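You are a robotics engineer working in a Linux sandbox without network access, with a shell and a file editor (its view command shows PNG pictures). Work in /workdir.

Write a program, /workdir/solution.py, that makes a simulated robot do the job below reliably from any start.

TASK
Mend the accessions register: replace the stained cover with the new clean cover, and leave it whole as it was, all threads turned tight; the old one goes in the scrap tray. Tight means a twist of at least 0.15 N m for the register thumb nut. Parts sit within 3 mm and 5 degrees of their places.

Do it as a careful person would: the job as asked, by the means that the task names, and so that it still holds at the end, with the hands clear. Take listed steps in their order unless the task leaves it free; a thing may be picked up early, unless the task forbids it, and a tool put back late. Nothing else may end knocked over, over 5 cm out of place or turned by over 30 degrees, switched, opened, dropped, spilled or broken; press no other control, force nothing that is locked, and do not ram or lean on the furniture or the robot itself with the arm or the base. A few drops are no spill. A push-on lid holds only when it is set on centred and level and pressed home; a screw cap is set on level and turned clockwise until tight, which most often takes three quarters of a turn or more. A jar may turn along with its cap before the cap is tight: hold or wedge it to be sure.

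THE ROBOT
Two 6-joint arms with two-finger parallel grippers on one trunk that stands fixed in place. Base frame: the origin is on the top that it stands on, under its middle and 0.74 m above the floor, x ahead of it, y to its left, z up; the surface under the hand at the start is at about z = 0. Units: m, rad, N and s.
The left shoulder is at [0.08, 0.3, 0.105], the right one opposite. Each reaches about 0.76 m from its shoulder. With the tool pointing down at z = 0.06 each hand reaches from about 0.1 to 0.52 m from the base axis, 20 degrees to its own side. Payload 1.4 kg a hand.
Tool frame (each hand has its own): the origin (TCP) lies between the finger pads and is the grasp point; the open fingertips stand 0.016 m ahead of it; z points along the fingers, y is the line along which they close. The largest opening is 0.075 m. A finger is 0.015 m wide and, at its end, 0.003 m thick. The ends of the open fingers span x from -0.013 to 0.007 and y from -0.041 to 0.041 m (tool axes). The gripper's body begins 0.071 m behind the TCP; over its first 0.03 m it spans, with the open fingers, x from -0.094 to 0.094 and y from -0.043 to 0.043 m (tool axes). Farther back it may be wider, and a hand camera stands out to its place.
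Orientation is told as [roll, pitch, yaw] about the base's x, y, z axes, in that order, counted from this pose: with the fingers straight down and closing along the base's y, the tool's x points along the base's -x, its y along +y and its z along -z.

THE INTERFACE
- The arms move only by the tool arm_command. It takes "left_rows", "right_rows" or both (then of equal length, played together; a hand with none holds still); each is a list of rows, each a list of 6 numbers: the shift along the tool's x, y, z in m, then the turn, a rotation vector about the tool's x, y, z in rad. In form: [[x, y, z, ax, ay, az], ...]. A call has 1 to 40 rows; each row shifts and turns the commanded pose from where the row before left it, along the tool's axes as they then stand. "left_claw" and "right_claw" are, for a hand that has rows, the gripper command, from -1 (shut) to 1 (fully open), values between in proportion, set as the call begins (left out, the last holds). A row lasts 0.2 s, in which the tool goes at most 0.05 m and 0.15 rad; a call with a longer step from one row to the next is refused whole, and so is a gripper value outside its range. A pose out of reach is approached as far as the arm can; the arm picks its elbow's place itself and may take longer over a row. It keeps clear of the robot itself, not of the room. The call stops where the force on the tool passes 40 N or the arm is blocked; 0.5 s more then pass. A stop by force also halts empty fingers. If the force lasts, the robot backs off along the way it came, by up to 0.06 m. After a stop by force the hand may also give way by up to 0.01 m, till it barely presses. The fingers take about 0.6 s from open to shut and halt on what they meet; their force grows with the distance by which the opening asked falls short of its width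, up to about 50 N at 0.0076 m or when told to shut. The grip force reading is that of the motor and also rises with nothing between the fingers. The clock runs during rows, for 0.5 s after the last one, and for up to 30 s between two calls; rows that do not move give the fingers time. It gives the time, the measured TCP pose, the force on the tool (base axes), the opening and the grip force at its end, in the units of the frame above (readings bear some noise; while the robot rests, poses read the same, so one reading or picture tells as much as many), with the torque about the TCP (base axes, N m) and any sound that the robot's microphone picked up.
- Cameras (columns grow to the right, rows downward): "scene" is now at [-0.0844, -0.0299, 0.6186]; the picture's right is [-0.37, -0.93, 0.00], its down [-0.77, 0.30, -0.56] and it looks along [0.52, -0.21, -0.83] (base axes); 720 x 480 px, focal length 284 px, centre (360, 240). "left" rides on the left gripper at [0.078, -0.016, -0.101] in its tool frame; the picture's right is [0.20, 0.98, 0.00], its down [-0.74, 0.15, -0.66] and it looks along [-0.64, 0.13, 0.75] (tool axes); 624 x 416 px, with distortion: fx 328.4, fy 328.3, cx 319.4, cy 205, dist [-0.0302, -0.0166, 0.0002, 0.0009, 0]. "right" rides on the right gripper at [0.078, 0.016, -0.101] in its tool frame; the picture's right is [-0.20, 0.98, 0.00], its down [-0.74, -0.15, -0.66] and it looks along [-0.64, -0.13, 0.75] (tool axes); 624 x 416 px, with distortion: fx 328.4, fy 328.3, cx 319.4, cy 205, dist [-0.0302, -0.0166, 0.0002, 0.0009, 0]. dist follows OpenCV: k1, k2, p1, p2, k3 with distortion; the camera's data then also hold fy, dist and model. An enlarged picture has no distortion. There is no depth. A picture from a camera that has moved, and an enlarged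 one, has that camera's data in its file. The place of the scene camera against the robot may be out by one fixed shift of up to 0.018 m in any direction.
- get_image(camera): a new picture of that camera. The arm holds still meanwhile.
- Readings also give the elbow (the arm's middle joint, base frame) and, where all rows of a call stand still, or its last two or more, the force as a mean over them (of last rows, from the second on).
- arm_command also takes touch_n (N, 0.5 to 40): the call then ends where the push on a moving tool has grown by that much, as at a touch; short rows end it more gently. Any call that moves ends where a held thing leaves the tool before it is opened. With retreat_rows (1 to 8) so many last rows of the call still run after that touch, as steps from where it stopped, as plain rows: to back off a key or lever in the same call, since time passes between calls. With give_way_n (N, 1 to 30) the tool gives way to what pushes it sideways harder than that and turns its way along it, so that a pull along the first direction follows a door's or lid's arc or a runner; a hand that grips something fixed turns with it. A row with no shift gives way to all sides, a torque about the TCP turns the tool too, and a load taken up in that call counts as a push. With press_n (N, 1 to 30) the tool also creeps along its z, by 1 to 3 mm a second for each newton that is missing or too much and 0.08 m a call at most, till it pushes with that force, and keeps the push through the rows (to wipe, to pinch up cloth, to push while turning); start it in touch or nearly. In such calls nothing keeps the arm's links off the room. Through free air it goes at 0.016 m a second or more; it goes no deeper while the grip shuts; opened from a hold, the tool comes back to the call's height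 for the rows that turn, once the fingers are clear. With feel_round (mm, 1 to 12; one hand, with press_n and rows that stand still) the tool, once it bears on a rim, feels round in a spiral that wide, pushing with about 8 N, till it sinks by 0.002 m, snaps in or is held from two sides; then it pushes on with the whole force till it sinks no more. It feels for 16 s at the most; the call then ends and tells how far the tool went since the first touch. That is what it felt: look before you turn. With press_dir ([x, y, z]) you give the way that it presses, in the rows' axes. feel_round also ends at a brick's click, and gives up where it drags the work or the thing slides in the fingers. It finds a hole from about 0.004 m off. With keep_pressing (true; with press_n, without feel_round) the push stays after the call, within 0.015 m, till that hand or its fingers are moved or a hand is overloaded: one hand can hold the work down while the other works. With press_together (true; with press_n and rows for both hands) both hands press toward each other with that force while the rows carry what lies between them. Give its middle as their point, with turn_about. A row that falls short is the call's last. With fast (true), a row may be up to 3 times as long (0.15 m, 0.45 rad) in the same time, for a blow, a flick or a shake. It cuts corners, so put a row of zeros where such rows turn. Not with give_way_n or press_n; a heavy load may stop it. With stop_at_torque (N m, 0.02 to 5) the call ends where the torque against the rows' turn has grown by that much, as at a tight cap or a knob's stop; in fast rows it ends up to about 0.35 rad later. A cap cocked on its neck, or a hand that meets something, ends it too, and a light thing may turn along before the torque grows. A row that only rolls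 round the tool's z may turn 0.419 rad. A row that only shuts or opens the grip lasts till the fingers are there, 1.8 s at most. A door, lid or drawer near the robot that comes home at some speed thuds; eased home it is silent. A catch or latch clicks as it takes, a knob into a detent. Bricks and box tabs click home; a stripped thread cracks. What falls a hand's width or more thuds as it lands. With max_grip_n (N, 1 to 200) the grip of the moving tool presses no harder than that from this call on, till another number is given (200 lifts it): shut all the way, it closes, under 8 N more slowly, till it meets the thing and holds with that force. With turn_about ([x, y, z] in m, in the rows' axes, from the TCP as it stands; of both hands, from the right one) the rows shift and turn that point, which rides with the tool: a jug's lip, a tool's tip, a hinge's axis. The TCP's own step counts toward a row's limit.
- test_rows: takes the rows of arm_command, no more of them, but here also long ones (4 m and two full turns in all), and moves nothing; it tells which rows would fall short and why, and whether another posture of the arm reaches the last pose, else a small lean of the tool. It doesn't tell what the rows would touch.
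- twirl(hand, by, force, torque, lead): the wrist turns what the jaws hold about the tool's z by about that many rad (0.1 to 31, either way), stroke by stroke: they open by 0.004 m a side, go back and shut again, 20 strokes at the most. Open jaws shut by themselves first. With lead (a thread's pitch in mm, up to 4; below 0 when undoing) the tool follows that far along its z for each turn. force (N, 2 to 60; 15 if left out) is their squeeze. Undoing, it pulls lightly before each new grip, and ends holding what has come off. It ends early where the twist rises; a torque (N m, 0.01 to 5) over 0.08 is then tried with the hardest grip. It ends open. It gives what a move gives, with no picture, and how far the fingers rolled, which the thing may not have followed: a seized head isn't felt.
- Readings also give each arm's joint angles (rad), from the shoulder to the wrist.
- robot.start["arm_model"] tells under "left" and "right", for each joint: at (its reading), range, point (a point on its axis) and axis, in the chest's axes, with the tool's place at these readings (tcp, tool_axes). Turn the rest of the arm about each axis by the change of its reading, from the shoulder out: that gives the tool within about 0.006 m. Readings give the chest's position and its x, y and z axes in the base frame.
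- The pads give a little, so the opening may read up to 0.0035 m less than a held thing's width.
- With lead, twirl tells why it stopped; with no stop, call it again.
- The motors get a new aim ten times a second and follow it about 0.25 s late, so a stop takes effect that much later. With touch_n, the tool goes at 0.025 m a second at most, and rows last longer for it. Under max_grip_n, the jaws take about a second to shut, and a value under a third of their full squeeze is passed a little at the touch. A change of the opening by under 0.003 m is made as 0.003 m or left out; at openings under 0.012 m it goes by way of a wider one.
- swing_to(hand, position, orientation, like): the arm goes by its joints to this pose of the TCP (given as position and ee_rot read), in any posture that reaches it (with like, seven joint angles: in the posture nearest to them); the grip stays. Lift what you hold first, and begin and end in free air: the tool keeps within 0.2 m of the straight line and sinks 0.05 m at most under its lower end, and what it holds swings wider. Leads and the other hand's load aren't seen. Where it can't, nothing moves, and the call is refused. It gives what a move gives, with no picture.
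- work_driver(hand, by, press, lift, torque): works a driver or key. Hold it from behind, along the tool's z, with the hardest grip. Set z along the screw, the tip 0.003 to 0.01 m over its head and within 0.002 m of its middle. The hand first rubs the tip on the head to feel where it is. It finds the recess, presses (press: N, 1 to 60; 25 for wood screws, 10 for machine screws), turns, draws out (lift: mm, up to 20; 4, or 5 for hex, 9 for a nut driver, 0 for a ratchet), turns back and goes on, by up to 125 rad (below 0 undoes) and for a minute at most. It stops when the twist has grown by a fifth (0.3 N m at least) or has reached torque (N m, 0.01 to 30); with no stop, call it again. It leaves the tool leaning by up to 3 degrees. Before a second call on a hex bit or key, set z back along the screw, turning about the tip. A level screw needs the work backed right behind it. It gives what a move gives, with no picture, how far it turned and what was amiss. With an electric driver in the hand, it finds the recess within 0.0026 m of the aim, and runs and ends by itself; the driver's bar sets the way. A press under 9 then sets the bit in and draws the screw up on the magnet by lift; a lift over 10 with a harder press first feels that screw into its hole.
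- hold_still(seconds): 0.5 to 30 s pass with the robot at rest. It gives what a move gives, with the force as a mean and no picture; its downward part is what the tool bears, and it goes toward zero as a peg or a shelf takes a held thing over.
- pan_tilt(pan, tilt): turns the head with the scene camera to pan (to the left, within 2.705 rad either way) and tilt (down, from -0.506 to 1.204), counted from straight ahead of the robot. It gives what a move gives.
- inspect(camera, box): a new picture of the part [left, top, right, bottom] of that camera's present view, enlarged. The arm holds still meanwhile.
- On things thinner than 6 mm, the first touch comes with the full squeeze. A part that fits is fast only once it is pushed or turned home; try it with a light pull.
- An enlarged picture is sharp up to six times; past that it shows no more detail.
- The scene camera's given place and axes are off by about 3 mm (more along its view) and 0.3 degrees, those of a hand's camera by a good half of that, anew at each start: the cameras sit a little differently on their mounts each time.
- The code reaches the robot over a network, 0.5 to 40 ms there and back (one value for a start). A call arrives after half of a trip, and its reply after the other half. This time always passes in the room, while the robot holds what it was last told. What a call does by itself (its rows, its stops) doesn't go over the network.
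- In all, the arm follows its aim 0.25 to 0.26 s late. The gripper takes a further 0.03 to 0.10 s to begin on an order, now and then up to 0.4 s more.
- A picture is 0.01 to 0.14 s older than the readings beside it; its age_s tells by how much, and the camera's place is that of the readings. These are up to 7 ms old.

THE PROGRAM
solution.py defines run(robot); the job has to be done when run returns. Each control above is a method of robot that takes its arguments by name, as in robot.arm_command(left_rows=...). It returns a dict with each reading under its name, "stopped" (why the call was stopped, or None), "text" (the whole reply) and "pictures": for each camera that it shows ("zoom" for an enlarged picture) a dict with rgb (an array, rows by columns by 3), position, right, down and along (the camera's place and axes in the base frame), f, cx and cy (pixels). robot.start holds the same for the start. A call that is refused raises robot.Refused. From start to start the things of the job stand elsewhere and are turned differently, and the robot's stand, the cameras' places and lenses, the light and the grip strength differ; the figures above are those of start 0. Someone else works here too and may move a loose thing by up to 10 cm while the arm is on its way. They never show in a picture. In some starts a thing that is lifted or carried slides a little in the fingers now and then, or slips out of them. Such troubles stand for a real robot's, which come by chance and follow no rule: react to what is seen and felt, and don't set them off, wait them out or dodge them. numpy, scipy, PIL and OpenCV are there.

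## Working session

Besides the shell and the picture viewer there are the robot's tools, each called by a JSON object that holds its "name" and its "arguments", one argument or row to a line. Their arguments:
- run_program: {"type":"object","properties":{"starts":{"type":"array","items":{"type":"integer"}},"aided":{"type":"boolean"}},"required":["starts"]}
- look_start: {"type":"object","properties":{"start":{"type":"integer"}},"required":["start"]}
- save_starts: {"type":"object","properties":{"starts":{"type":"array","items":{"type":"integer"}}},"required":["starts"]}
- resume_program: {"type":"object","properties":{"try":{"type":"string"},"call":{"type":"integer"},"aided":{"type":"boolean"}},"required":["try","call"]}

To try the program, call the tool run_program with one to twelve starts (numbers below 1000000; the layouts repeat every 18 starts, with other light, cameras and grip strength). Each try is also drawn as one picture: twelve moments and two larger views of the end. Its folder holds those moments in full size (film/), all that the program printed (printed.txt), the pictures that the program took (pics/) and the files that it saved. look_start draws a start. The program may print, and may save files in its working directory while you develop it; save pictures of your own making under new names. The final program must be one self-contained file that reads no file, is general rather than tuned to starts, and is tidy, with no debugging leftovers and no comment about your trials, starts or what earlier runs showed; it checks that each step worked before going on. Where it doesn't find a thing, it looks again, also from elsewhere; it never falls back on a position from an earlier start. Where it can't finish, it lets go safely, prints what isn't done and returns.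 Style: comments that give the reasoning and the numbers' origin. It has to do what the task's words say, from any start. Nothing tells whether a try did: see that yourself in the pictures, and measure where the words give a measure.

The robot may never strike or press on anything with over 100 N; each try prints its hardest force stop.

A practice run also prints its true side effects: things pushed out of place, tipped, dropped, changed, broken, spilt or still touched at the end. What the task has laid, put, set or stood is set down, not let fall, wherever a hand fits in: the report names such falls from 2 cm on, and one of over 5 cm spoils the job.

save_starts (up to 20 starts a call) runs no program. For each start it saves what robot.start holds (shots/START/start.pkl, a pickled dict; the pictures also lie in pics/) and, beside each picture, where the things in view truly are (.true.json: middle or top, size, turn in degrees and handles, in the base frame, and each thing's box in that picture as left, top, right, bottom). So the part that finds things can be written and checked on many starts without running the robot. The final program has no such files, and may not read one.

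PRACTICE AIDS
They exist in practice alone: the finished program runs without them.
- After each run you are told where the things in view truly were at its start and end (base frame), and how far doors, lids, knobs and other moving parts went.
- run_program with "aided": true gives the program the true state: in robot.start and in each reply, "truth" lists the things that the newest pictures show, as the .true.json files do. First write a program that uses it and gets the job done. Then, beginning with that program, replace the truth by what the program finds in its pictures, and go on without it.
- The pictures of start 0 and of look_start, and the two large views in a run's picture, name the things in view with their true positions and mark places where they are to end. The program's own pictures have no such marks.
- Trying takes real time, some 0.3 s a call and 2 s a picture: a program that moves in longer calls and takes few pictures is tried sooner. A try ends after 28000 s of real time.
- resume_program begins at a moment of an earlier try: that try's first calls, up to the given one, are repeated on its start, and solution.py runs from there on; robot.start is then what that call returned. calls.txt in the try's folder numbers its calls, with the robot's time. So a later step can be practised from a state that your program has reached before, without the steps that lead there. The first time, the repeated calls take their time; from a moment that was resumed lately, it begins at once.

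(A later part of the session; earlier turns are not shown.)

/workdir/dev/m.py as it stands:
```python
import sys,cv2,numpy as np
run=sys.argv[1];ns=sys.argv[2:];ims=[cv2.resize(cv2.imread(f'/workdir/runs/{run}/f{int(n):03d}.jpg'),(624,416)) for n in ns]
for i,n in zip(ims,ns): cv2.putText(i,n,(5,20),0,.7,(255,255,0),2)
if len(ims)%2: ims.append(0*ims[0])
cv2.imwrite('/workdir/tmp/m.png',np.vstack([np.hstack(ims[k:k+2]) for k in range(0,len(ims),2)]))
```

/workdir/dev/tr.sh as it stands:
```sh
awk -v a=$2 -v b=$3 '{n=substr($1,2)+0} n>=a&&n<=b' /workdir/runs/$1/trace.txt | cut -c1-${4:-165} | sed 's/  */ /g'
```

View /workdir/tmp/m.png

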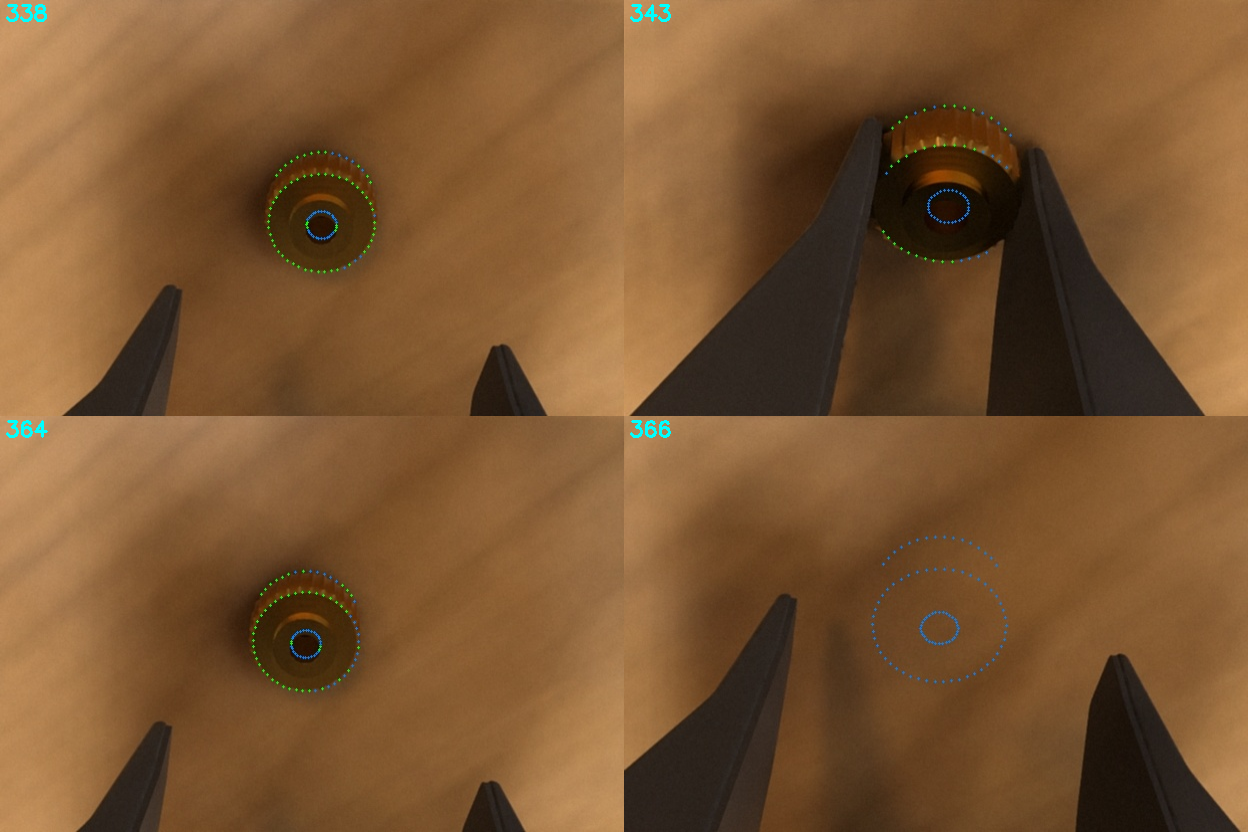

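```bash
cd /workdir && ls runs/036_start110/f4[0-9][0-9].jpg runs/036_start110/f5*.jpg | xargs -n1 basename | tr '\n' ' '; bash dev/tr.sh 036_start110 403 484 | grep -v " mv " | cut -c1-120 | head -60; python dev/m.py 036_start110 395 403 417 $(ls runs/036_start110/f5[012]*.jpg | tail -1 | sed 's/.*f//;s/.jpg//')
```

```text
f400.jpg f403.jpg f404.jpg f406.jpg f408.jpg f412.jpg f414.jpg f417.jpg f418.jpg f420.jpg f425.jpg f431.jpg f436.jpg f438.jpg f442.jpg f446.jpg f450.jpg f454.jpg f458.jpg f462.jpg f466.jpg f470.jpg f475.jpg f487.jpg f489.jpg f498.jpg f500.jpg f509.jpg f511.jpg f522.jpg f524.jpg f538.jpg f539.jpg [403 873] fit nut_edges OK 51 0.570 [-0.1 -0.1 0.2] [0. 0. 0.]
[404 873] fit register_edges OK 154 0.720 [ 1.6 0.9 -1. ] [-0.3 -0.1 -0.1]
[404 873] load in register [-88.1 -44.7 36.8] tilt 0.600
[406 874] fit register_edges OK 151 0.760 [0.9 2.4 0.3] [-0.4 0. 0. ]
[406 874] load in register [-89.7 -43.5 27. ] tilt 0.100
[407 876] aim 1 [-2.5 10.3 4. ] -> [0.1 0.8 1.9]
[408 876] fit register_edges OK 154 0.820 [0. 0.3 0. ] [-0.1 0. 0. ]
[408 876] load in register [-90.6 -42. 26.9] tilt 0.200
[408 876] aim 0 [-0.8 1.1 1.7] -> [-0.8 1.1 1.7]
[412 886] fit register_edges OK 144 0.720 [-3.1 -0.5 -0.1] [ 0.1 -0.3 0.3]
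[412 886] load in register [-94.5 -36.1 20.9] tilt 1.400
[414 888] fit register_edges OK 152 0.710 [ 0.1 1.6 -1.1] [-0.1 0.1 0.1]
[414 888] load in register [-95.2 -36.9 31.5] tilt 1.700
[414 888] comes_off True
[415 889] > carry left 
[417 892] fit nut_edges OK 43 0.460 [ 0. -0. 0.1] [0. 0. 0.]
[418 892] fit register_edges OK 157 0.720 [1.4 2.5 0.4] [-0.3 0.2 -0.4]
[418 892] load in register [-89. -41.7 36.4] tilt 0.200
[420 893] fit register_edges OK 156 0.760 [ 0.9 -0.3 0.3] [0. 0.1 0. ]
[420 893] load in register [-89.7 -42.2 29.6] tilt 0.100
[424 898] aim 4 [-6.8 3.1 -4.4] -> [-0.8 0.8 -3.5]
[425 898] fit register_edges OK 154 0.720 [-0.9 -0.9 -0.5] [ 0.1 -0.1 -0. ]
[425 898] load in register [-89.1 -39.6 28.9] tilt 0.300
[430 903] aim 5 [ 2.1 -4.1 -4.5] -> [-1. -1.4 -4.3]
[431 903] fit register_edges OK 154 0.800 [0.5 1.3 0.4] [-0.2 0. 0. ]
[431 903] load in register [-89.7 -41.9 27.1] tilt 0.400
[432 905] aim 1 [-4.7 2. -4. ] -> [ 0.3 2. -4. ]
[436 914] fit register_edges OK 128 0.690 [-0.5 -0.1 -0.2] [ 0. -0.3 0.5]
[436 914] load in register [-90.7 -43. 17.7] tilt 2.100
[438 916] fit register_edges OK 127 0.650 [ 0.7 2.1 -2.2] [0.5 0.1 0.5]
[438 916] load in register [-90.6 -43.1 17.5] tilt 2.000
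[439 918] comes_off False
[440 924] > screw_down 0
[442 928] fit register_edges OK 173 0.890 [ 1.4 0. -1.4] [ 0.1 -0.4 0.3]
[446 939] fit register_edges OK 174 0.890 [ 0.1 -0.1 -0.5] [ 0. -0.2 0.1]
[450 950] fit register_edges OK 175 0.900 [-0.1 0.3 -0.3] [ 0. -0. -0.1]
[454 961] fit register_edges OK 174 0.890 [-0.4 0.4 -0.3] [ 0. -0.1 -0. ]
[458 972] fit register_edges OK 170 0.880 [-0.2 0.4 -0.4] [ 0. -0.1 -0. ]
[462 983] fit register_edges OK 171 0.880 [-0.4 0.1 -0.6] [ 0. -0.1 -0. ]
[466 994] fit register_edges OK 172 0.890 [-0.4 0.2 -0.3] [ 0. -0. -0.1]
[470 1005] fit register_edges OK 171 0.880 [ 0.2 -0.4 -0.7] [ 0.1 -0.1 0.1]
[472 1011] > tighten 0
[475 1017] fit register_edges OK 170 0.890 [-0.3 0.2 -0.6] [ 0.1 -0.1 0.1]
[481 1033] TIGHTENED 0 0.374 -> -0.162 0.400
[484 1037] CHECKPOINT put_nuts_on call 484
[484 1037] ===== tighten_in_turn
[484 1037] > reach_nut 1
[484 1037] > hold
[484 1037] > approach left register 0.052
```

View /workdir/tmp/m.png

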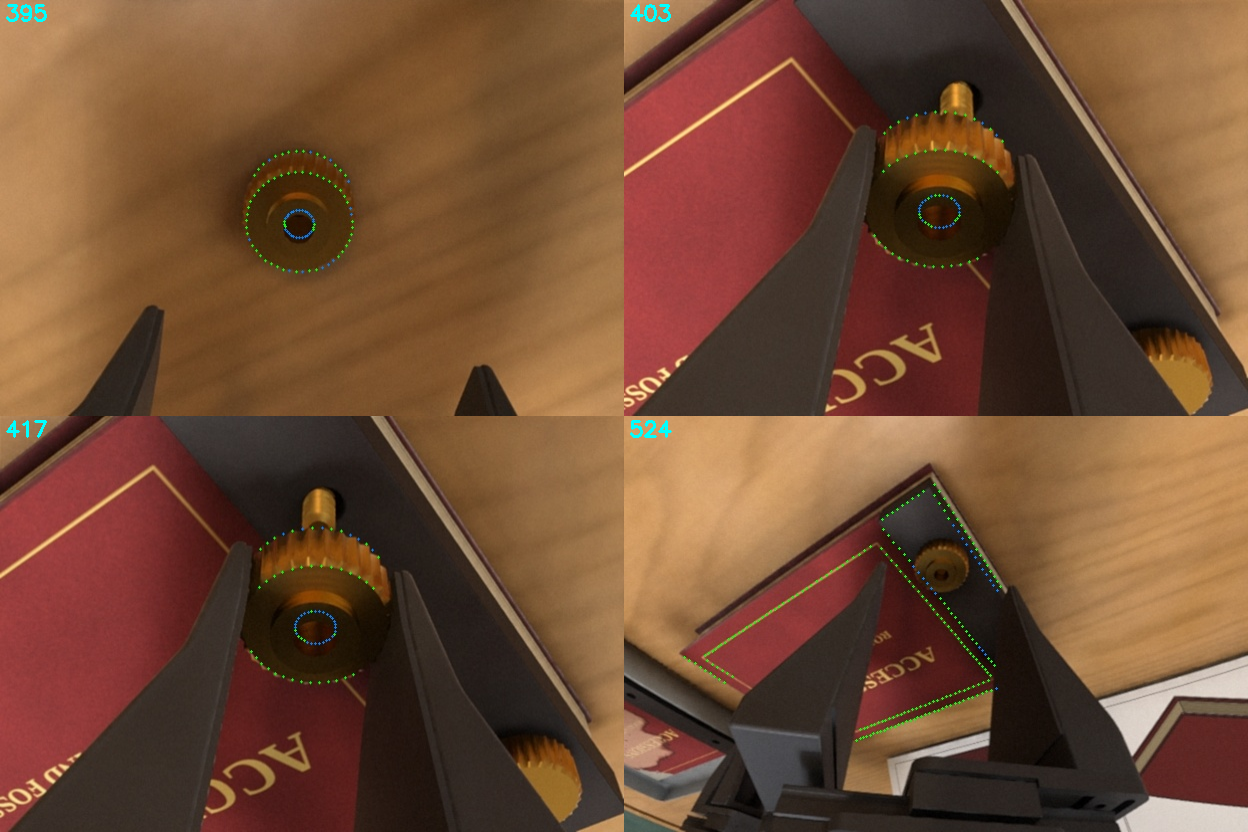

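```bash
cd /workdir && grep -E "PRINT|STOP|NOTE|=====" runs/036_start124/trace.txt | cut -c1-130; bash dev/tr.sh 036_start124 195 250 | head -70
```

```text
[0 0] ===== find_things
[7 15] ===== draw_near_new_cover
[8 16] ===== take_nuts_off
[142 333] ===== scrap_old_cover
[195 431] ===== fit_new_cover
[206 450] STOP stopped in row 16 (left hand): the held thing left the tool; the commanded pose is now the measured one
[208 451] PRINT Trouble: the clean cover has slipped
[231 493] PRINT Trouble: the register cannot be found
[252 538] PRINT Trouble: the register cannot be found
[273 582] PRINT Trouble: the register cannot be found
[294 622] PRINT Trouble: the register cannot be found
[315 665] PRINT Trouble: the register cannot be found
[315 665] PRINT eback (most recent call last):
[195 431] CHECKPOINT scrap_old_cover call 195
[195 431] ===== fit_new_cover
[195 431] > draw_near clean cover
[195 431] > pick_cover left clean cover 
[195 431] > approach left clean cover 0.052
[197 436] mv l 13 tcp [234. 363.9 83.7] miss [ 0. -2.9 -1.3] [ 4 -1 7 -3 -11 0] w 52.300 F [ 0.5 -0.4 2.3] Mz -0.030
[198 436] fit cover_edges OK 231 0.800 [ 2.8 -0.2 4.4] [0.3 0.8 0.2]
[199 438] mv l 3 tcp [234.1 366.9 37.7] miss [ 0.3 -3. -0.5] [ 3 0 3 0 -13 -1] w 52.300 F [ 1.2 -0.8 1.2] Mz 0.010
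[200 438] fit cover_edges OK 175 0.740 [ 1.5 -1.5 -0.2] [0.2 0.2 0.2]
[201 440] mv l 2 tcp [234. 370.4 20.8] miss [0.1 0.2 0.1] [ 2 -1 0 0 4 0] w 52.300 F [0.2 0.3 2.3] Mz 0.000
[201 440] > take left clean cover 0.028 50
[203 441] fit cover_edges OK 148 0.850 [ 1.4 -1.1 0.4] [-0.5 0.5 0.5]
[204 446] mv l 15 tcp [232.1 371.3 73. ] miss [-2.1 0.7 -3.1] [-2 9 6 -2 8 3] w 27.300 F [-0.2 -1.3 -3.9] Mz 0.050
[205 446] fit cover_edges OK 146 0.820 [-0.1 -3.8 5.5] [-1.2 0.2 -0. ]
[205 446] > carry left 
[206 450] STOP stopped in row 16 (left hand): the held thing left the tool; the commanded pose is now the measured one
[207 451] mv l 22 tcp [387.9 204.1 91.8] miss [ -4.2 116.3 -2.8] [-300 -233 378 -146 0 70] w 0.000 F [ 0.4 -0.2 0.5] Mz -0.050
[208 451] fit cover_edges FAIL 23 0.130 [ 3.4 -1.8 2.4] [ 0.1 -0.5 -0.9]
[208 451] PRINT Trouble: the clean cover has slipped
[208 451] > start_afresh
[208 451] > set_down left
[209 451] fit cover_edges FAIL 22 0.130 [-3.4 -1.5 0.3] [ 0.4 0.7 -2.2]
[212 456] > release
[212 456] > survey 
[213 462] mv l 20 tcp [264. 291.9 280.1] miss [0.2 1.9 1.1] [-5 0 -4 1 4 -4] w 51.900 F [ 2.2 -1.8 2.5] Mz 0.030
[216 463] fit page_edges FAIL 126 0.370 [-16.4 4.4 6.4] [-0.1 6.5 9.9]
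[217 463] fit cover_edges OK 334 0.760 [-7.6 -3.2 -4.2] [-0.1 0.1 -0.2]
[218 463] fit cover_edges OK 331 0.740 [-7.5 0.1 -6.4] [-0.1 0.2 -0.2]
[219 470] mv l 13 tcp [225.2 403.7 278.3] miss [-1.7 -3.5 -0.7] [ 7 -12 9 3 4 23] w 51.900 F [ 1.3 -0.2 3.5] Mz 0.020
[220 474] mv r 14 tcp [ 227.6 -189.9 275.1] miss [-1.4 3.3 -1.9] [ 9 7 2 1 -13 -11] w 52.300 F [ 0.3 -2.4 -4. ] Mz 0.090
[223 475] fit page_edges FAIL 133 0.390 [-9.1 1.6 4.6] [-0. 2.6 4.1]
[224 475] fit cover_edges OK 269 0.680 [-8.5 -2.5 -5. ] [-0.1 0.1 -0.1]
[225 486] mv l 23 tcp [227.5 169.4 278.4] miss [-0.7 -3.3 -0.6] [ 0 10 -5 3 -24 -22] w 51.900 F [ 0.3 1.8 -3.7] Mz -0.080
[226 492] mv r 24 tcp [ 225.8 -429.2 278.5] miss [-4.3 -0.7 1.5] [ -1 -12 1 5 22 21] w 52.300 F [-0.9 1.7 -2.6] Mz -0.040
[229 493] fit page_edges FAIL 63 0.190 [ 0.6 12.1 9.5] [0. 0.5 0.6]
[230 493] fit cover_edges OK 339 0.750 [-6.7 -0.6 -5.4] [-0.1 0.2 -0.3]
[231 493] fit cover_edges OK 341 0.760 [-6.7 -0.6 -5.4] [-0.1 0.2 -0.2]
[231 493] PRINT Trouble: the register cannot be found
[231 493] > start_afresh
[231 493] > release
[231 493] > survey 
[232 500] mv l 13 tcp [263. 291.1 280.9] miss [-0.7 0.9 1.8] [ 1 -4 -5 2 10 11] w 51.900 F [ 1.1 -1.6 1.4] Mz 0.010
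[233 504] mv r 14 tcp [ 268.1 -310.2 277.5] miss [2.2 0.4 0.6] [ -7 9 -7 -1 -16 -15] w 52.300 F [-0.7 -0.9 -3.2] Mz -0.060
[236 506] fit page_edges FAIL 59 0.170 [ 1. 13.7 14.5] [0. 0.2 0.4]
[237 506] fit cover_edges OK 326 0.720 [-7.5 -3.2 -4.4] [-0.1 0.1 -0.2]
[238 506] fit cover_edges OK 328 0.740 [-7.4 0.1 -6.5] [-0.1 0.1 -0.2]
[239 513] mv l 14 tcp [226.1 409.2 277.8] miss [-0.6 1.8 -1.3] [-12 8 -2 4 -6 -6] w 51.900 F [ 0.7 -1.2 0.7] Mz 0.040
[240 517] mv r 14 tcp [ 226.2 -192.9 278.4] miss [-2.8 0.3 1.4] [ 7 -10 1 1 -1 5] w 52.300 F [ 2.1 -0.7 2.5] Mz 0.040
[243 518] fit page_edges FAIL 130 0.390 [-2.2 2.4 18.7] [-0. 2.7 4.1]
[244 518] fit cover_edges FAIL 125 0.120 [-3. 8.3 22.2] [-0.6 6.2 4.6]
[245 518] fit cover_edges OK 268 0.680 [-8.6 -2.4 -5.1] [-0.1 0.1 -0.1]
[246 530] mv l 24 tcp [227.3 173.4 278.8] miss [-0.9 0.6 -0.2] [ 0 -5 4 0 1 1] w 51.900 F [1.5 1.3 3.2] Mz -0.070
[247 536] mv r 24 tcp [ 227.1 -430.6 275. ] miss [-2.9 -2.1 -1.9] [ 3 1 4 5 24 2] w 52.300 F [ 0.4 2.7 -0.9] Mz -0.080
[250 538] fit page_edges FAIL 71 0.210 [-13.2 7. 1.4] [0. 5.4 8.4]
```

View /workdir/runs/036_start124/film.png

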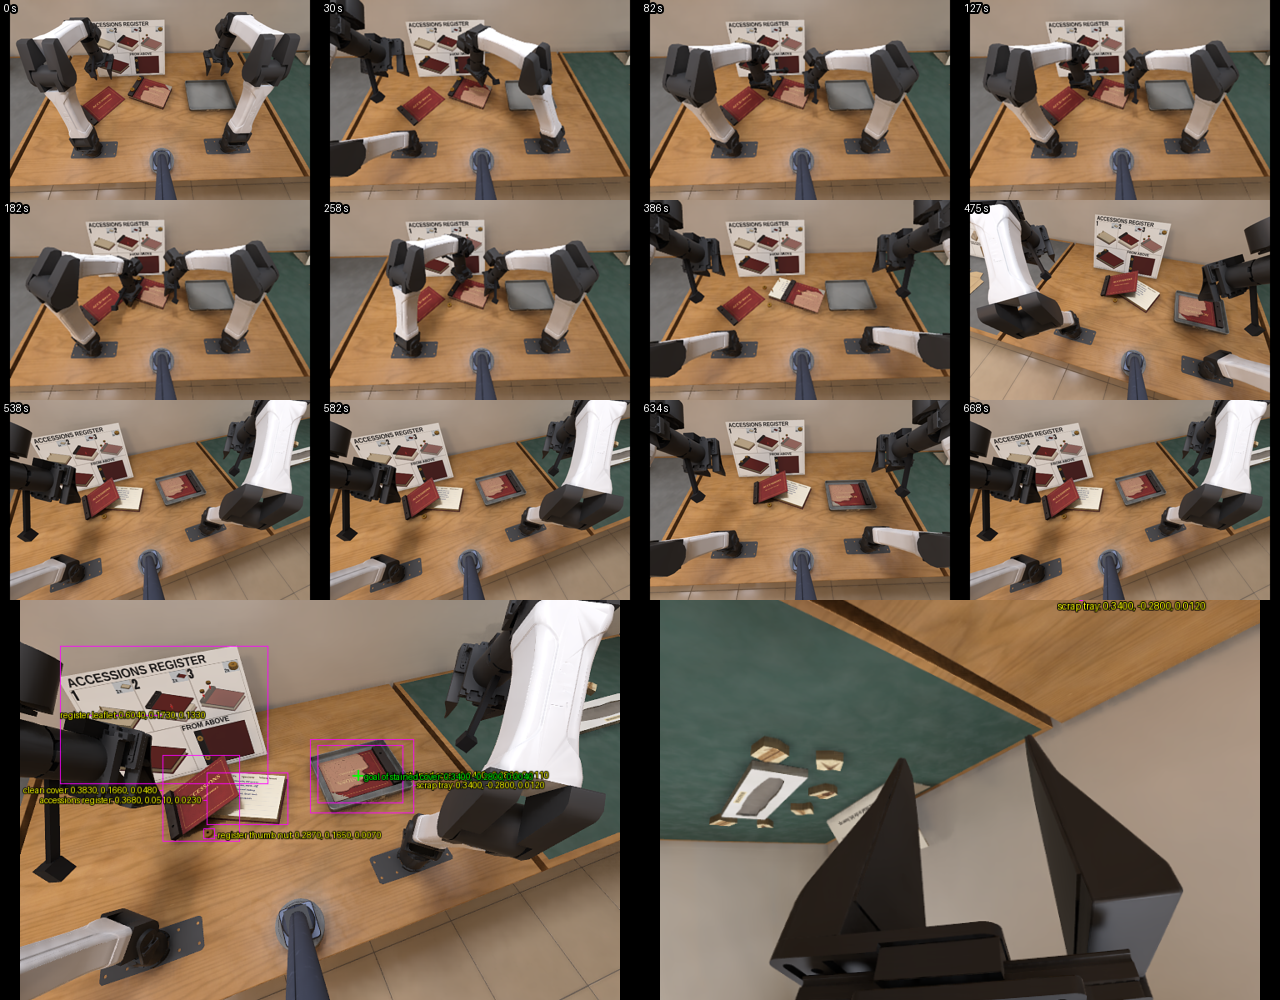

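```bash
cd /workdir && grep -E "PRINT|STOP|NOTE|=====" runs/036_start125/trace.txt | cut -c1-130; bash dev/tr.sh 036_start125 7 24 150; bash dev/tr.sh 036_start125 210 275 150| head -70
```

```text
[0 0] ===== find_things
[11 27] ===== draw_near_new_cover
[24 56] ===== take_nuts_off
[159 379] ===== scrap_old_cover
[193 440] ===== fit_new_cover
[201 454] PRINT Trouble: the left hand cannot get down to the clean cover
[233 519] PRINT Trouble: the register is not where it was
[273 599] PRINT Trouble: the register is not where it was
[302 649] PRINT Trouble: the register is not where it was
[333 702] PRINT Trouble: the register is not where it was
[352 739] PRINT Trouble: the clean cover is not where it was
[352 739] PRINT eback (most recent call last):
[7 24] mv r 13 tcp [ 226.9 -184.1 273.3] miss [-0.2 1.6 -1. ] [ -5 7 -2 3 -20 -18] w 75.000 F [ 0.1 -2.1 -2.8] Mz 0.050
[10 25] fit cover_edges OK 432 1.000 [4.1 1.7 1.3] [-0.1 -0.1 -0. ]
[11 27] CHECKPOINT find_things call 11
[11 27] ===== draw_near_new_cover
[11 27] > draw_near clean cover
[12 31] mv r 13 tcp [ 262.6 -299.7 274.9] miss [0.1 0.3 0.6] [ 6 0 -2 0 7 5] w 75.000 F [0.7 1.6 1.6] Mz 0.020
[12 31] > approach left clean cover 0.052
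[14 39] mv l 27 tcp [509.4 458.8 85.4] miss [ 0.5 -0.8 0.4] [ -2 11 -20 14 -10 -1] w 52.000 F [-7.7 -2.8 -2.3] Mz -0.050
[15 39] fit cover_edges OK 258 1.000 [5.8 2.9 6.9] [-2.1 -2.5 1.8]
[16 42] mv l 3 tcp [506.4 460.3 37.4] miss [-1.8 0.8 -3.6] [-3 11 -5 7 1 -4] w 52.000 F [0.4 0.6 1.7] Mz 0.030
[17 42] fit cover_edges OK 213 1.000 [-0.4 0.5 -0.1] [-0.1 -0.1 -0. ]
[18 43] mv l 2 tcp [504.9 458.5 22. ] miss [-3.4 -1.1 -1.1] [-1 6 -5 18 0 -3] w 52.000 F [6.2 3.2 2. ] Mz 0.000
[19 44] mv l 1 tcp [509.8 459.9 21.4] miss [ 1.7 0.2 -1.7] [ 1 1 6 -13 -1 -1] w 52.000 F [4.9 2.3 0.6] Mz -0.060
[20 46] mv l 1 tcp [510.2 460.6 22.9] miss [ 2.1 1. -0.1] [ 0 0 -1 -8 2 6] w 52.000 F [-0.9 0.6 -2.7] Mz -0.040
[21 52] mv l 23 T tcp [414.1 458.9 21.3] miss [15.9 -0.8 10.3] [ 8 -16 -12 -31 -35 14] w 51.800 F [5.4 1.2 4.4] Mz 0.060
[22 54] mv l 6 tcp [411.4 462.4 84.3] miss [-2.6 3.5 -2. ] [ -5 6 -3 3 14 -13] w 52.000 F [ 0.3 -0.8 -3.5] Mz 0.030
[23 54] fit cover_edges OK 240 1.000 [-4.5 -3.4 -2.3] [ 0. -1.3 1.5]
[24 56] CHECKPOINT draw_near_new_cover call 24
[24 56] ===== take_nuts_off
[24 56] > reach_nut 0
[24 56] > hold
[24 56] > release
[210 473] mv l 14 tcp [232.2 409.2 274.8] miss [-1.4 0.1 -0.7] [-8 -1 2 3 -5 -3] w 52.400 F [ 1.2 -2.2 0.7] Mz 0.040
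[211 477] mv r 14 tcp [ 226.1 -194.6 273.5] miss [-0.4 -2.1 0. ] [ -3 -6 3 1 3 -10] w 51.600 F [ 1.8 -2. 1.9] Mz 0.030
[214 484] mv l 24 tcp [230.2 180.7 275.4] miss [ 2.8 -1.2 -0.1] [ 3 10 -5 -4 8 5] w 52.400 F [ 0.4 1.2 -1.4] Mz -0.040
[215 490] mv r 23 tcp [ 224.4 -421.4 271.6] miss [ 2.1 1.2 -1.9] [ 6 9 0 2 1 25] w 51.600 F [-0.4 3.1 -2.1] Mz -0.080
[217 492] > draw_near clean cover
[217 492] > pick_cover left clean cover 
[218 495] mv r 13 tcp [ 259.4 -305.4 273.6] miss [-0.5 2.9 0.1] [ -5 -1 0 1 -26 -12] w 51.600 F [ 0.8 -1.2 -1.4] Mz 0.000
[218 495] > approach left clean cover 0.052
[220 503] mv l 25 tcp [476.9 527.1 86.8] miss [-2.2 -0.5 1.8] [ 0 -14 18 -5 3 3] w 52.400 F [-5.9 -3.9 -2. ] Mz 0.050
[221 503] fit cover_edges OK 221 0.800 [ 1.4 -0.2 -0.3] [-0. 0.2 -0.1]
[222 505] mv l 3 tcp [479. 527.3 37. ] miss [ 0. -1.6 -0.7] [ 3 1 1 2 -1 -4] w 52.400 F [1.5 0.4 1.9] Mz 0.050
[223 505] fit cover_edges OK 197 0.720 [-0.2 -0. -0.4] [-0. 0. -0.]
[224 506] mv l 2 tcp [476.9 528.7 21.3] miss [-1.7 -0.1 1.6] [-2 -3 -1 8 -1 1] w 52.400 F [1.5 0.6 2.9] Mz -0.050
[225 508] mv l 1 tcp [478.3 526.3 21. ] miss [-0.3 -2.5 1.3] [ 4 -3 -1 8 -1 2] w 52.400 F [0.5 1.5 3.1] Mz 0.000
[226 509] mv l 1 tcp [477. 528.9 20.9] miss [-1.6 0.1 1.2] [-2 -2 -2 8 -1 0] w 52.400 F [-1.7 -2.1 1.6] Mz 0.030
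[226 509] > take left clean cover 0.028 50
[228 511] fit cover_edges OK 170 0.840 [0.5 0.3 0.5] [-0.1 0.2 -0. ]
[229 514] mv l 10 tcp [478.7 529.6 49.2] miss [ 0.4 0.5 -8.2] [ 0 4 25 -28 2 0] w 27.200 F [-0.7 -1. -3.4] Mz 0.030
[230 514] fit cover_edges OK 170 0.840 [-0. -0. 0.1] [-0. -0. 0.]
[230 514] > carry left 
[231 519] mv l 17 tcp [422.6 186.4 84.3] miss [ 4.5 1.1 -5.3] [ -1 6 13 -31 11 3] w 27.200 F [ 5.9 -0.8 0.5] Mz 0.020
[232 519] fit cover_edges OK 168 0.820 [-0. 0.1 -0. ] [-0.1 -0. -0. ]
[233 519] fit page_edges FAIL 58 0.060 [-1.9 0.6 1. ] [-0. 0.3 -0.2]
[233 519] load in register [-55.6 -1.9 41. ] tilt 0.800
[233 519] fit page_edges FAIL 58 0.060 [-1.9 0.6 1. ] [-0. 0.3 -0.2]
[233 519] load in register [-55.6 -1.9 41. ] tilt 0.800
[233 519] PRINT Trouble: the register is not where it was
[233 519] > start_afresh
[233 519] > set_down left
[234 519] fit cover_edges OK 168 0.820 [0. 0. 0.] [0. 0. 0.]
[235 522] mv l 2 tcp [422.1 186.5 87.4] miss [-0.5 0.1 -3.3] [ 0 3 10 -8 -1 -1] w 27.200 F [-0.3 0.8 -4.5] Mz 0.080
[235 522] > carry left 
[236 527] mv l 17 tcp [479.7 530.3 57.7] miss [1.6 1.2 0.4] [-1 1 -3 -4 -1 -5] w 27.200 F [-6.6 -3.7 -2.7] Mz -0.070
[237 527] fit cover_edges OK 170 0.840 [ 0. -0.1 0. ] [0. 0.1 0.1]
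[237 527] > put_down left 0.052
[238 530] mv l 5 T tcp [478.2 529.3 22.8] miss [ 0.1 0.1 -2.5] [ 0 1 9 -11 0 1] w 27.200 F [-1.2 -0.1 -0.4] Mz -0.060
[239 531] mv l 2 T tcp [478.3 529. 21.4] miss [ 0.2 -0.2 3.1] [ 1 -2 -9 10 1 3] w 27.200 F [2.1 2.1 5.7] Mz -0.020
[240 531] fit cover_edges OK 170 0.840 [ 0. 0. -0.1] [ 0. -0. -0.]
[243 537] mv l 6 tcp [478.2 527.9 89.3] miss [-0.8 -0. 3. ] [ -1 -11 8 -3 -1 0] w 52.200 F [-6. -3. -3.] Mz 0.010
[243 537] > release
[243 537] > survey 
[244 543] mv l 25 tcp [264.1 294.5 275.3] miss [-1.3 -0. -0. ] [ 0 -12 9 -6 2 6] w 52.200 F [1.2 1.5 2.4] Mz -0.060
[247 544] fit page_edges OK 305 0.890 [-0.5 -1.3 3. ] [0. 0.3 0.3]
[248 544] fit cover_edges OK 347 0.800 [ 0.6 -0.3 -5.5] [-0.2 -0.7 -0.7]
[249 544] fit cover_edges OK 274 0.990 [2.3 1.4 1.4] [-0.1 -1.1 -1.8]
[250 552] mv l 14 tcp [232.5 410.2 273.7] miss [-0.9 1.3 -1.6] [-5 3 4 1 2 -3] w 52.200 F [ 0.6 -1.9 -4.3] Mz 0.060
[251 556] mv r 14 tcp [ 226.7 -192.5 273.3] miss [ 0.2 0. -0.2] [-5 3 -1 1 -7 -7] w 51.600 F [ 0.8 -2.2 -1.5] Mz 0.040
[254 563] mv l 24 tcp [226.9 179.2 278.6] miss [-0.3 -2.8 3.3] [ 4 -2 -9 -5 -12 -4] w 52.200 F [ 0.5 1. -1.8] Mz -0.080
[255 569] mv r 23 tcp [ 220.4 -424.7 273.7] miss [-1.8 -2.1 0.2] [-1 0 -1 2 19 14] w 51.600 F [ 1.2 1.4 -0.4] Mz -0.060
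[257 570] > draw_near clean cover
[257 570] > pick_cover left clean cover 
[258 574] mv r 14 tcp [ 260.3 -307.6 273.6] miss [0.3 0.7 0.1] [ -8 2 -2 1 -17 -11] w 51.600 F [ 0.6 -0.7 0.6] Mz -0.050
[258 574] > approach left clean cover 0.052
[260 582] mv l 26 tcp [481.6 529. 85.8] miss [1.8 2. 0.8] [-1 -1 -2 -9 1 -2] w 52.200 F [-7.6 -3.4 -2.5] Mz 0.040
[261 582] fit cover_edges OK 201 0.760 [ 1.1 -0.1 -0.6] [-0. 0. -0.]
[262 584] mv l 3 tcp [479.6 527.7 34.1] miss [ 0.1 -0.4 -3.6] [ 2 8 0 -2 2 2] w 52.200 F [ 1.5 -0.2 1.9] Mz 0.000
[263 584] fit cover_edges OK 195 0.710 [ 0. 0. -0.1] [-0. 0.1 -0.1]
[264 586] mv l 2 tcp [477.9 526.1 22.1] miss [-1.4 -2.1 2.4] [ 2 -2 -6 17 -2 0] w 52.400 F [5.9 3.2 3. ] Mz -0.010
[265 587] mv l 1 tcp [477.6 526.7 20.9] miss [-1.6 -1.6 1.2] [ 1 0 -5 14 -1 -1] w 52.400 F [-0.6 -2.1 2.8] Mz 0.030
[266 588] mv l 1 tcp [477.6 526.9 20.8] miss [-1.6 -1.4 1.1] [ 1 0 -5 14 0 3] w 52.400 F [2.2 1.7 6.3] Mz -0.030
[266 588] > take left clean cover 0.028 50
[268 590] fit cover_edges OK 169 0.840 [0.7 0.2 0.5] [0. 0.3 0.1]
[269 594] mv l 10 tcp [482.5 530.6 53.7] miss [ 3.1 2.1 -3.9] [ 0 1 14 -29 2 1] w 27.200 F [-1.7 -1.5 -2.4] Mz 0.000
[270 594] fit cover_edges OK 169 0.840 [-0. -0. 0.1] [ 0. 0. -0.]
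[270 594] > carry left 
[271 599] mv l 17 tcp [422. 187.8 80.9] miss [ 4. 3. -8.6] [ -2 3 30 -45 19 1] w 27.200 F [ 5.3 -1. -0.4] Mz 0.090
[272 599] fit cover_edges OK 167 0.820 [-0. 0.1 -0. ] [-0. -0.1 -0.1]
[273 599] fit page_edges FAIL 63 0.250 [-2.2 0.7 1.1] [-0. 0.3 -0.2]
[273 599] load in register [-54.9 -3.9 37.5] tilt 1.200
[273 599] fit page_edges FAIL 63 0.250 [-2.2 0.7 1.1] [-0. 0.3 -0.2]
```

View /workdir/runs/036_start125/film.png

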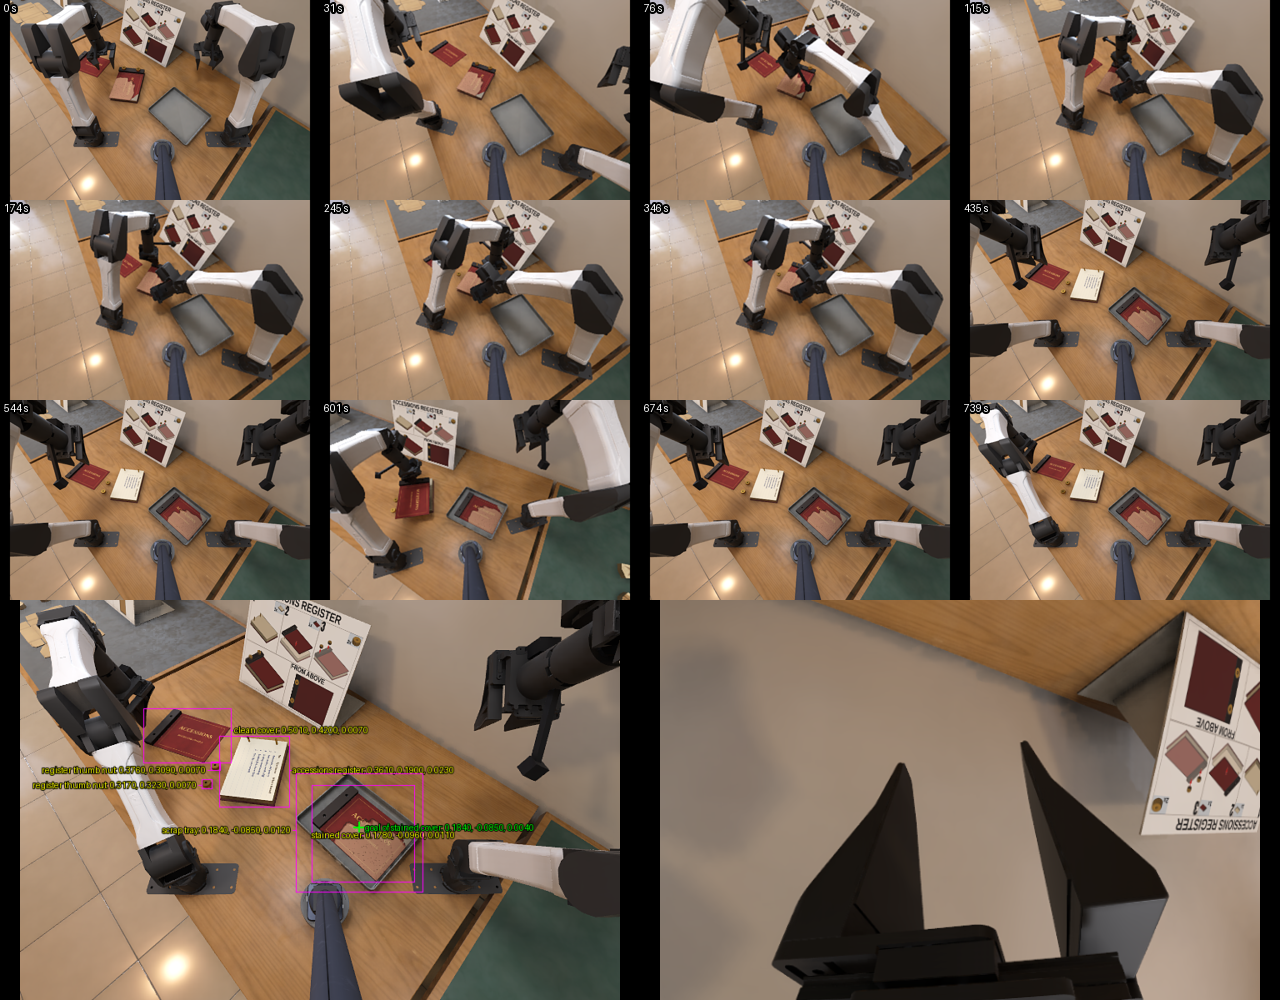

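```bash
cd /workdir && bash dev/tr.sh 036_start125 193 209 150; bash dev/tr.sh 036_start125 300 302 150|tail -4;bash dev/tr.sh 036_start125 331 333 150|tail -4; bash dev/tr.sh 036_start125 347 352 150;  python dev/m.py 036_start125 233 273 302 333
```

```text
[193 440] CHECKPOINT scrap_old_cover call 193
[193 440] ===== fit_new_cover
[193 440] > draw_near clean cover
[193 440] > pick_cover left clean cover 
[193 440] > approach left clean cover 0.052
[195 448] mv l 28 tcp [482.1 526.2 86.1] miss [ 0.9 -0.5 1.1] [ 0 1 -7 2 -5 0] w 52.400 F [-7. -4.8 -2.7] Mz 0.070
[196 448] fit cover_edges OK 212 0.800 [ 1.2 -0.3 -0.8] [ 0. 0.2 -0.2]
[197 450] mv l 3 tcp [479.5 527.3 33.9] miss [-0.8 -0.7 -4.7] [ 1 10 0 1 1 -1] w 52.400 F [2.9 0.4 1.5] Mz 0.020
[198 450] fit cover_edges OK 191 0.740 [ 0.5 -0.4 -0.4] [0. 0.1 0.1]
[199 452] mv l 2 tcp [477. 526.4 22. ] miss [-3.3 -1.8 1.4] [-1 -1 -4 20 -3 -2] w 52.400 F [7.5 2.7 1.6] Mz 0.020
[200 453] mv l 1 tcp [476.8 526.3 21.1] miss [-3.3 -1.9 0.6] [ 0 -4 5 12 -1 3] w 52.400 F [ 1.3 -0.2 2.4] Mz -0.090
[201 454] mv l 1 tcp [486.5 531.4 24.3] miss [6.3 3.2 3.8] [ -1 -1 -14 -14 -2 0] w 52.400 F [-6.8 -3.3 -1.2] Mz 0.010
[201 454] PRINT Trouble: the left hand cannot get down to the clean cover
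[201 454] > start_afresh
[202 456] mv l 6 tcp [488.2 531.5 84.5] miss [ 1.8 0.1 -1.8] [ 2 -9 25 -24 2 -1] w 52.400 F [8. 4.1 2. ] Mz 0.010
[203 458] > release
[203 458] > survey 
[204 465] mv l 28 tcp [263.9 294.2 278.2] miss [-1.7 -0.4 2.7] [ 6 -11 -3 0 6 4] w 52.400 F [1.8 2. 2. ] Mz -0.080
[207 466] fit page_edges OK 302 0.870 [-0.6 -1.4 3. ] [0. 0.3 0.3]
[208 466] fit cover_edges OK 344 0.790 [ 0.5 -0.4 -5.5] [-0.2 -0.7 -0.7]
[209 466] fit cover_edges OK 281 1.000 [-2.4 2.3 0.9] [-0.1 -1. -1.6]
[302 649] load in register [-53.8 -1.4 41.4] tilt 0.500
[302 649] PRINT Trouble: the register is not where it was
[302 649] > start_afresh
[302 649] > set_down left
[333 702] load in register [-54.8 -4.1 37.3] tilt 1.200
[333 702] PRINT Trouble: the register is not where it was
[333 702] > start_afresh
[333 702] > set_down left
[347 727] fit page_edges OK 307 0.890 [-0.5 -4.8 5. ] [0. 0.3 0.3]
[348 727] fit cover_edges OK 343 0.790 [ 0.5 -0.3 -5.5] [-0.2 -0.7 -0.7]
[349 727] fit cover_edges OK 243 1.000 [-0.1 0.7 1.9] [-0.1 -1.7 -2.9]
[349 727] > draw_near clean cover
[349 727] > pick_cover left clean cover 
[349 727] > approach left clean cover 0.052
[351 739] mv l 29 tcp [481.6 533.6 85.8] miss [0.8 0.4 0.8] [ -1 24 -49 29 -2 -1] w 52.200 F [1.8 0.9 1.5] Mz 0.040
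[352 739] fit cover_edges FAIL 93 0.280 [-7.7 -0.3 -0.3] [-0.1 2.4 -1.9]
[352 739] fit cover_edges FAIL 106 0.270 [-9.5 7.7 9.1] [-0.2 2.5 -1.9]
[352 739] PRINT Trouble: the clean cover is not where it was
[352 739] > release
[352 739] Traceback (most recent call last):
[352 739] PRINT eback (most recent call last):
```

View /workdir/tmp/m.png

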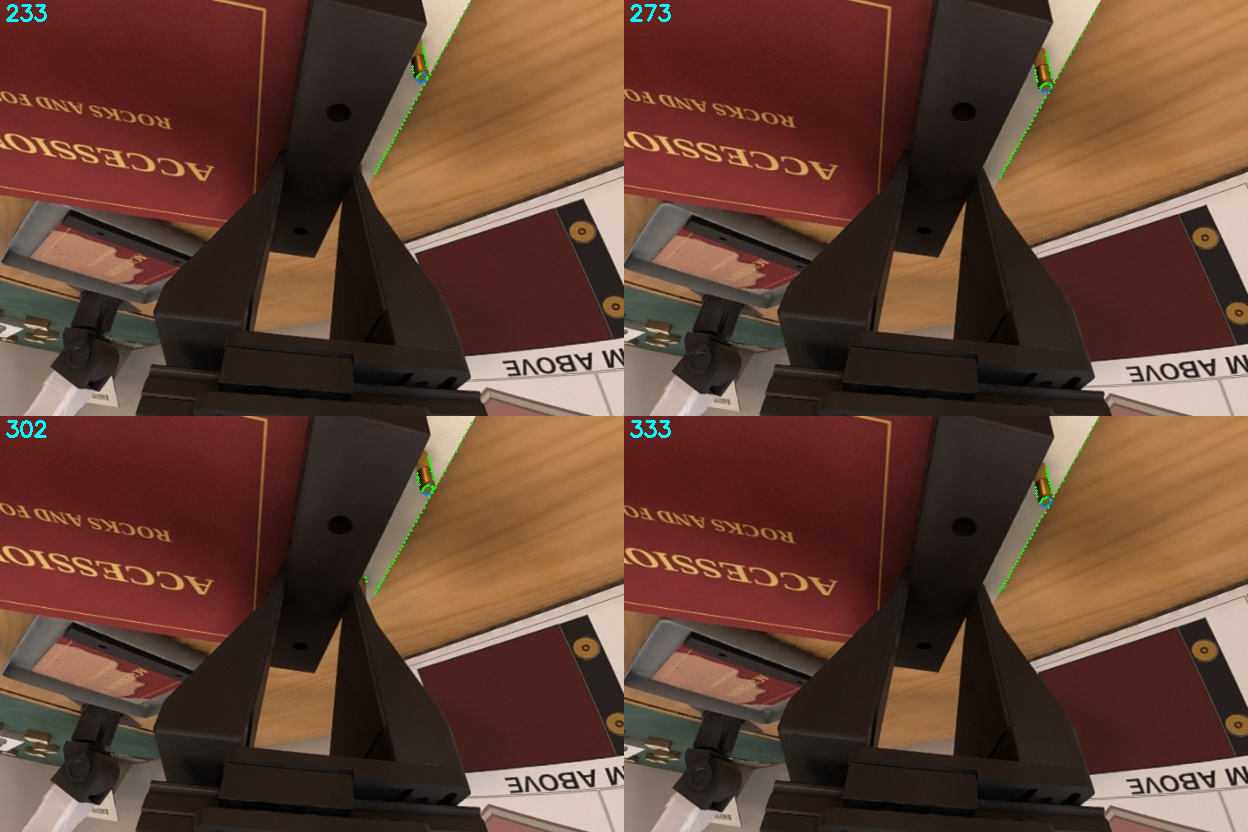

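```bash
cd /workdir && for f in runs/*/trace.txt; do grep -H "held thing left" $f | cut -c1-60; done; ls runs | wc -l; cat dev/replay.py; cat dev/fitlib.py
```

```text
runs/032_start24/trace.txt:[155 352] STOP stopped in row 6 (
runs/032_start35/trace.txt:[177 406] STOP stopped in row 16 
runs/032_start35/trace.txt:[341 716] STOP stopped in row 7 (
runs/032_start45/trace.txt:[188 416] STOP stopped in row 11 
runs/035_start109/trace.txt:[179 398] STOP stopped in row 10
runs/036_start110/trace.txt:[70 170] STOP stopped in row 10 
runs/036_start122/trace.txt:[66 162] STOP stopped in row 9 (
runs/036_start124/trace.txt:[206 450] STOP stopped in row 16
68
# replays a run's log through that run's own solution.py, collecting every fit
import pickle,sys,os,re,numpy as np
def replay(run,upto=10**9):
    src=open(f'/workdir/runs/{run}/solution.py').read().split('# ======== development only')[0];G={};exec(src,G)
    L=pickle.load(open(f'/workdir/runs/{run}/log.pkl','rb'));fits=[]
    class End(Exception): pass
    class Rb:
        start=L['start'];i=0;Refused=type('Refused',(Exception,),{})
        def __getattr__(s,name):
            def f(**kw):
                while s.i<len(L['log']) and L['log'][s.i]['name']=='hold_still' and name!='hold_still': s.i+=1
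                if s.i>=len(L['log']) or s.i>upto: raise End
                e=L['log'][s.i];s.i+=1;assert e['name']==name,(s.i,e['name'],name);return e['r']
            return f
    rb=Rb();_f=G['Fit'].__init__
    def f2(s,view,model,guess,doubt,tries=1):
        _f(s,view,model,guess,doubt,tries)
        if model.__name__!='<lambda>':
            fr=sys._getframe();names=[]
            while fr and len(names)<6: names.append(fr.f_code.co_name);fr=fr.f_back
            fits.append(dict(run=run,n=rb.i,by='<'.join(names[1:5]),view={**vars(view),'image':view.image.astype('u1'),'hidden':view.hidden.copy()},model=model.__name__,guess=guess,doubt=doubt,tries=tries,pose=s.pose,twist=s.twist,matched=s.matched,share=s.share,ok=s.convincing))
    G['Fit'].__init__=f2
    try: G['run'](rb)
    except End: pass
    except AssertionError as e: print('diverged',run,e)
    return fits
if __name__=='__main__':
    for run in sys.argv[1:]:
        f=replay(run);pickle.dump(f,open(f'/workdir/tmp/fits_{run}.pkl','wb'));print(run,len(f),f[-1]['n'])
exec(open('/workdir/dev/lib.py').read())
def loadfits(pat='*'):
    out=[]
    for p in sorted(glob.glob(f'/workdir/tmp/fits_{pat}.pkl')): out+=pickle.load(open(p,'rb'))
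    return out
def mkview(f):
    v=View.__new__(View);v.__dict__.update(f['view']);v.image=v.image.astype(np.float32);return v
def minima(f,tries,scale=1,seed=1):
    v=mkview(f);m=globals()[f['model']];doubt=f['doubt'];guess=f['guess']
    starts=np.random.default_rng(seed).multivariate_normal(np.zeros(6),doubt*scale**2,tries)
    blur=np.sqrt(np.trace(doubt[:3,:3])+0.05**2*np.trace(doubt[3:,3:]));widest=np.clip(1.5*blur*v.focal[0]/norm(guess[:3,3]),5,20)
    reaches=[r for r in (20,14,10,7,5,3,3) if r<=widest]
    return sorted([Fit.descend(v,m,guess,inv(doubt),t,reaches) for t in starts],key=lambda r:-r[0]),Fit.descend(v,m,guess,inv(doubt),f['twist'],[3])
```

```bash
cd /workdir && time python dev/replay.py $(cd runs; ls -d 036_*) 2>&1 | grep -v Trouble | tail -14; ls tmp/fits_* | xargs -n1 basename | tr '\n' ' '; du -sh tmp runs; df -h /workdir | tail -1; nproc
```

```text
The register is mended and the stained cover is in the scrap tray.
036_start119 120 467
The register is mended and the stained cover is in the scrap tray.
036_start120 110 430
The register is mended and the stained cover is in the scrap tray.
036_start121 119 476
Not done: taking the thumb nuts off; laying the stained cover in the scrap tray; fitting the clean cover; screwing the thumb nuts on; tightening them in turn; the last check.
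036_start122 41 116
The register is mended and the stained cover is in the scrap tray.
036_start123 119 484
Not done: fitting the clean cover; screwing the thumb nuts on; tightening them in turn; the last check.
036_start124 105 315
Not done: fitting the clean cover; screwing the thumb nuts on; tightening them in turn; the last check.
036_start125 110 352
fits_035_start108.pkl fits_035_start109.pkl fits_035_start111.pkl fits_035_start112.pkl fits_035_start118.pkl fits_035_start24.pkl fits_036_start110.pkl fits_036_start113.pkl fits_036_start115.pkl fits_036_start119.pkl fits_036_start120.pkl fits_036_start121.pkl fits_036_start122.pkl fits_036_start123.pkl fits_036_start124.pkl fits_036_start125.pkl 3.8G	tmp
4.7G	runs
/dev/vda        252G   10G   72G  13% /
2
real	6m54.765s
user	6m42.649s
sys	0m4.180s
```

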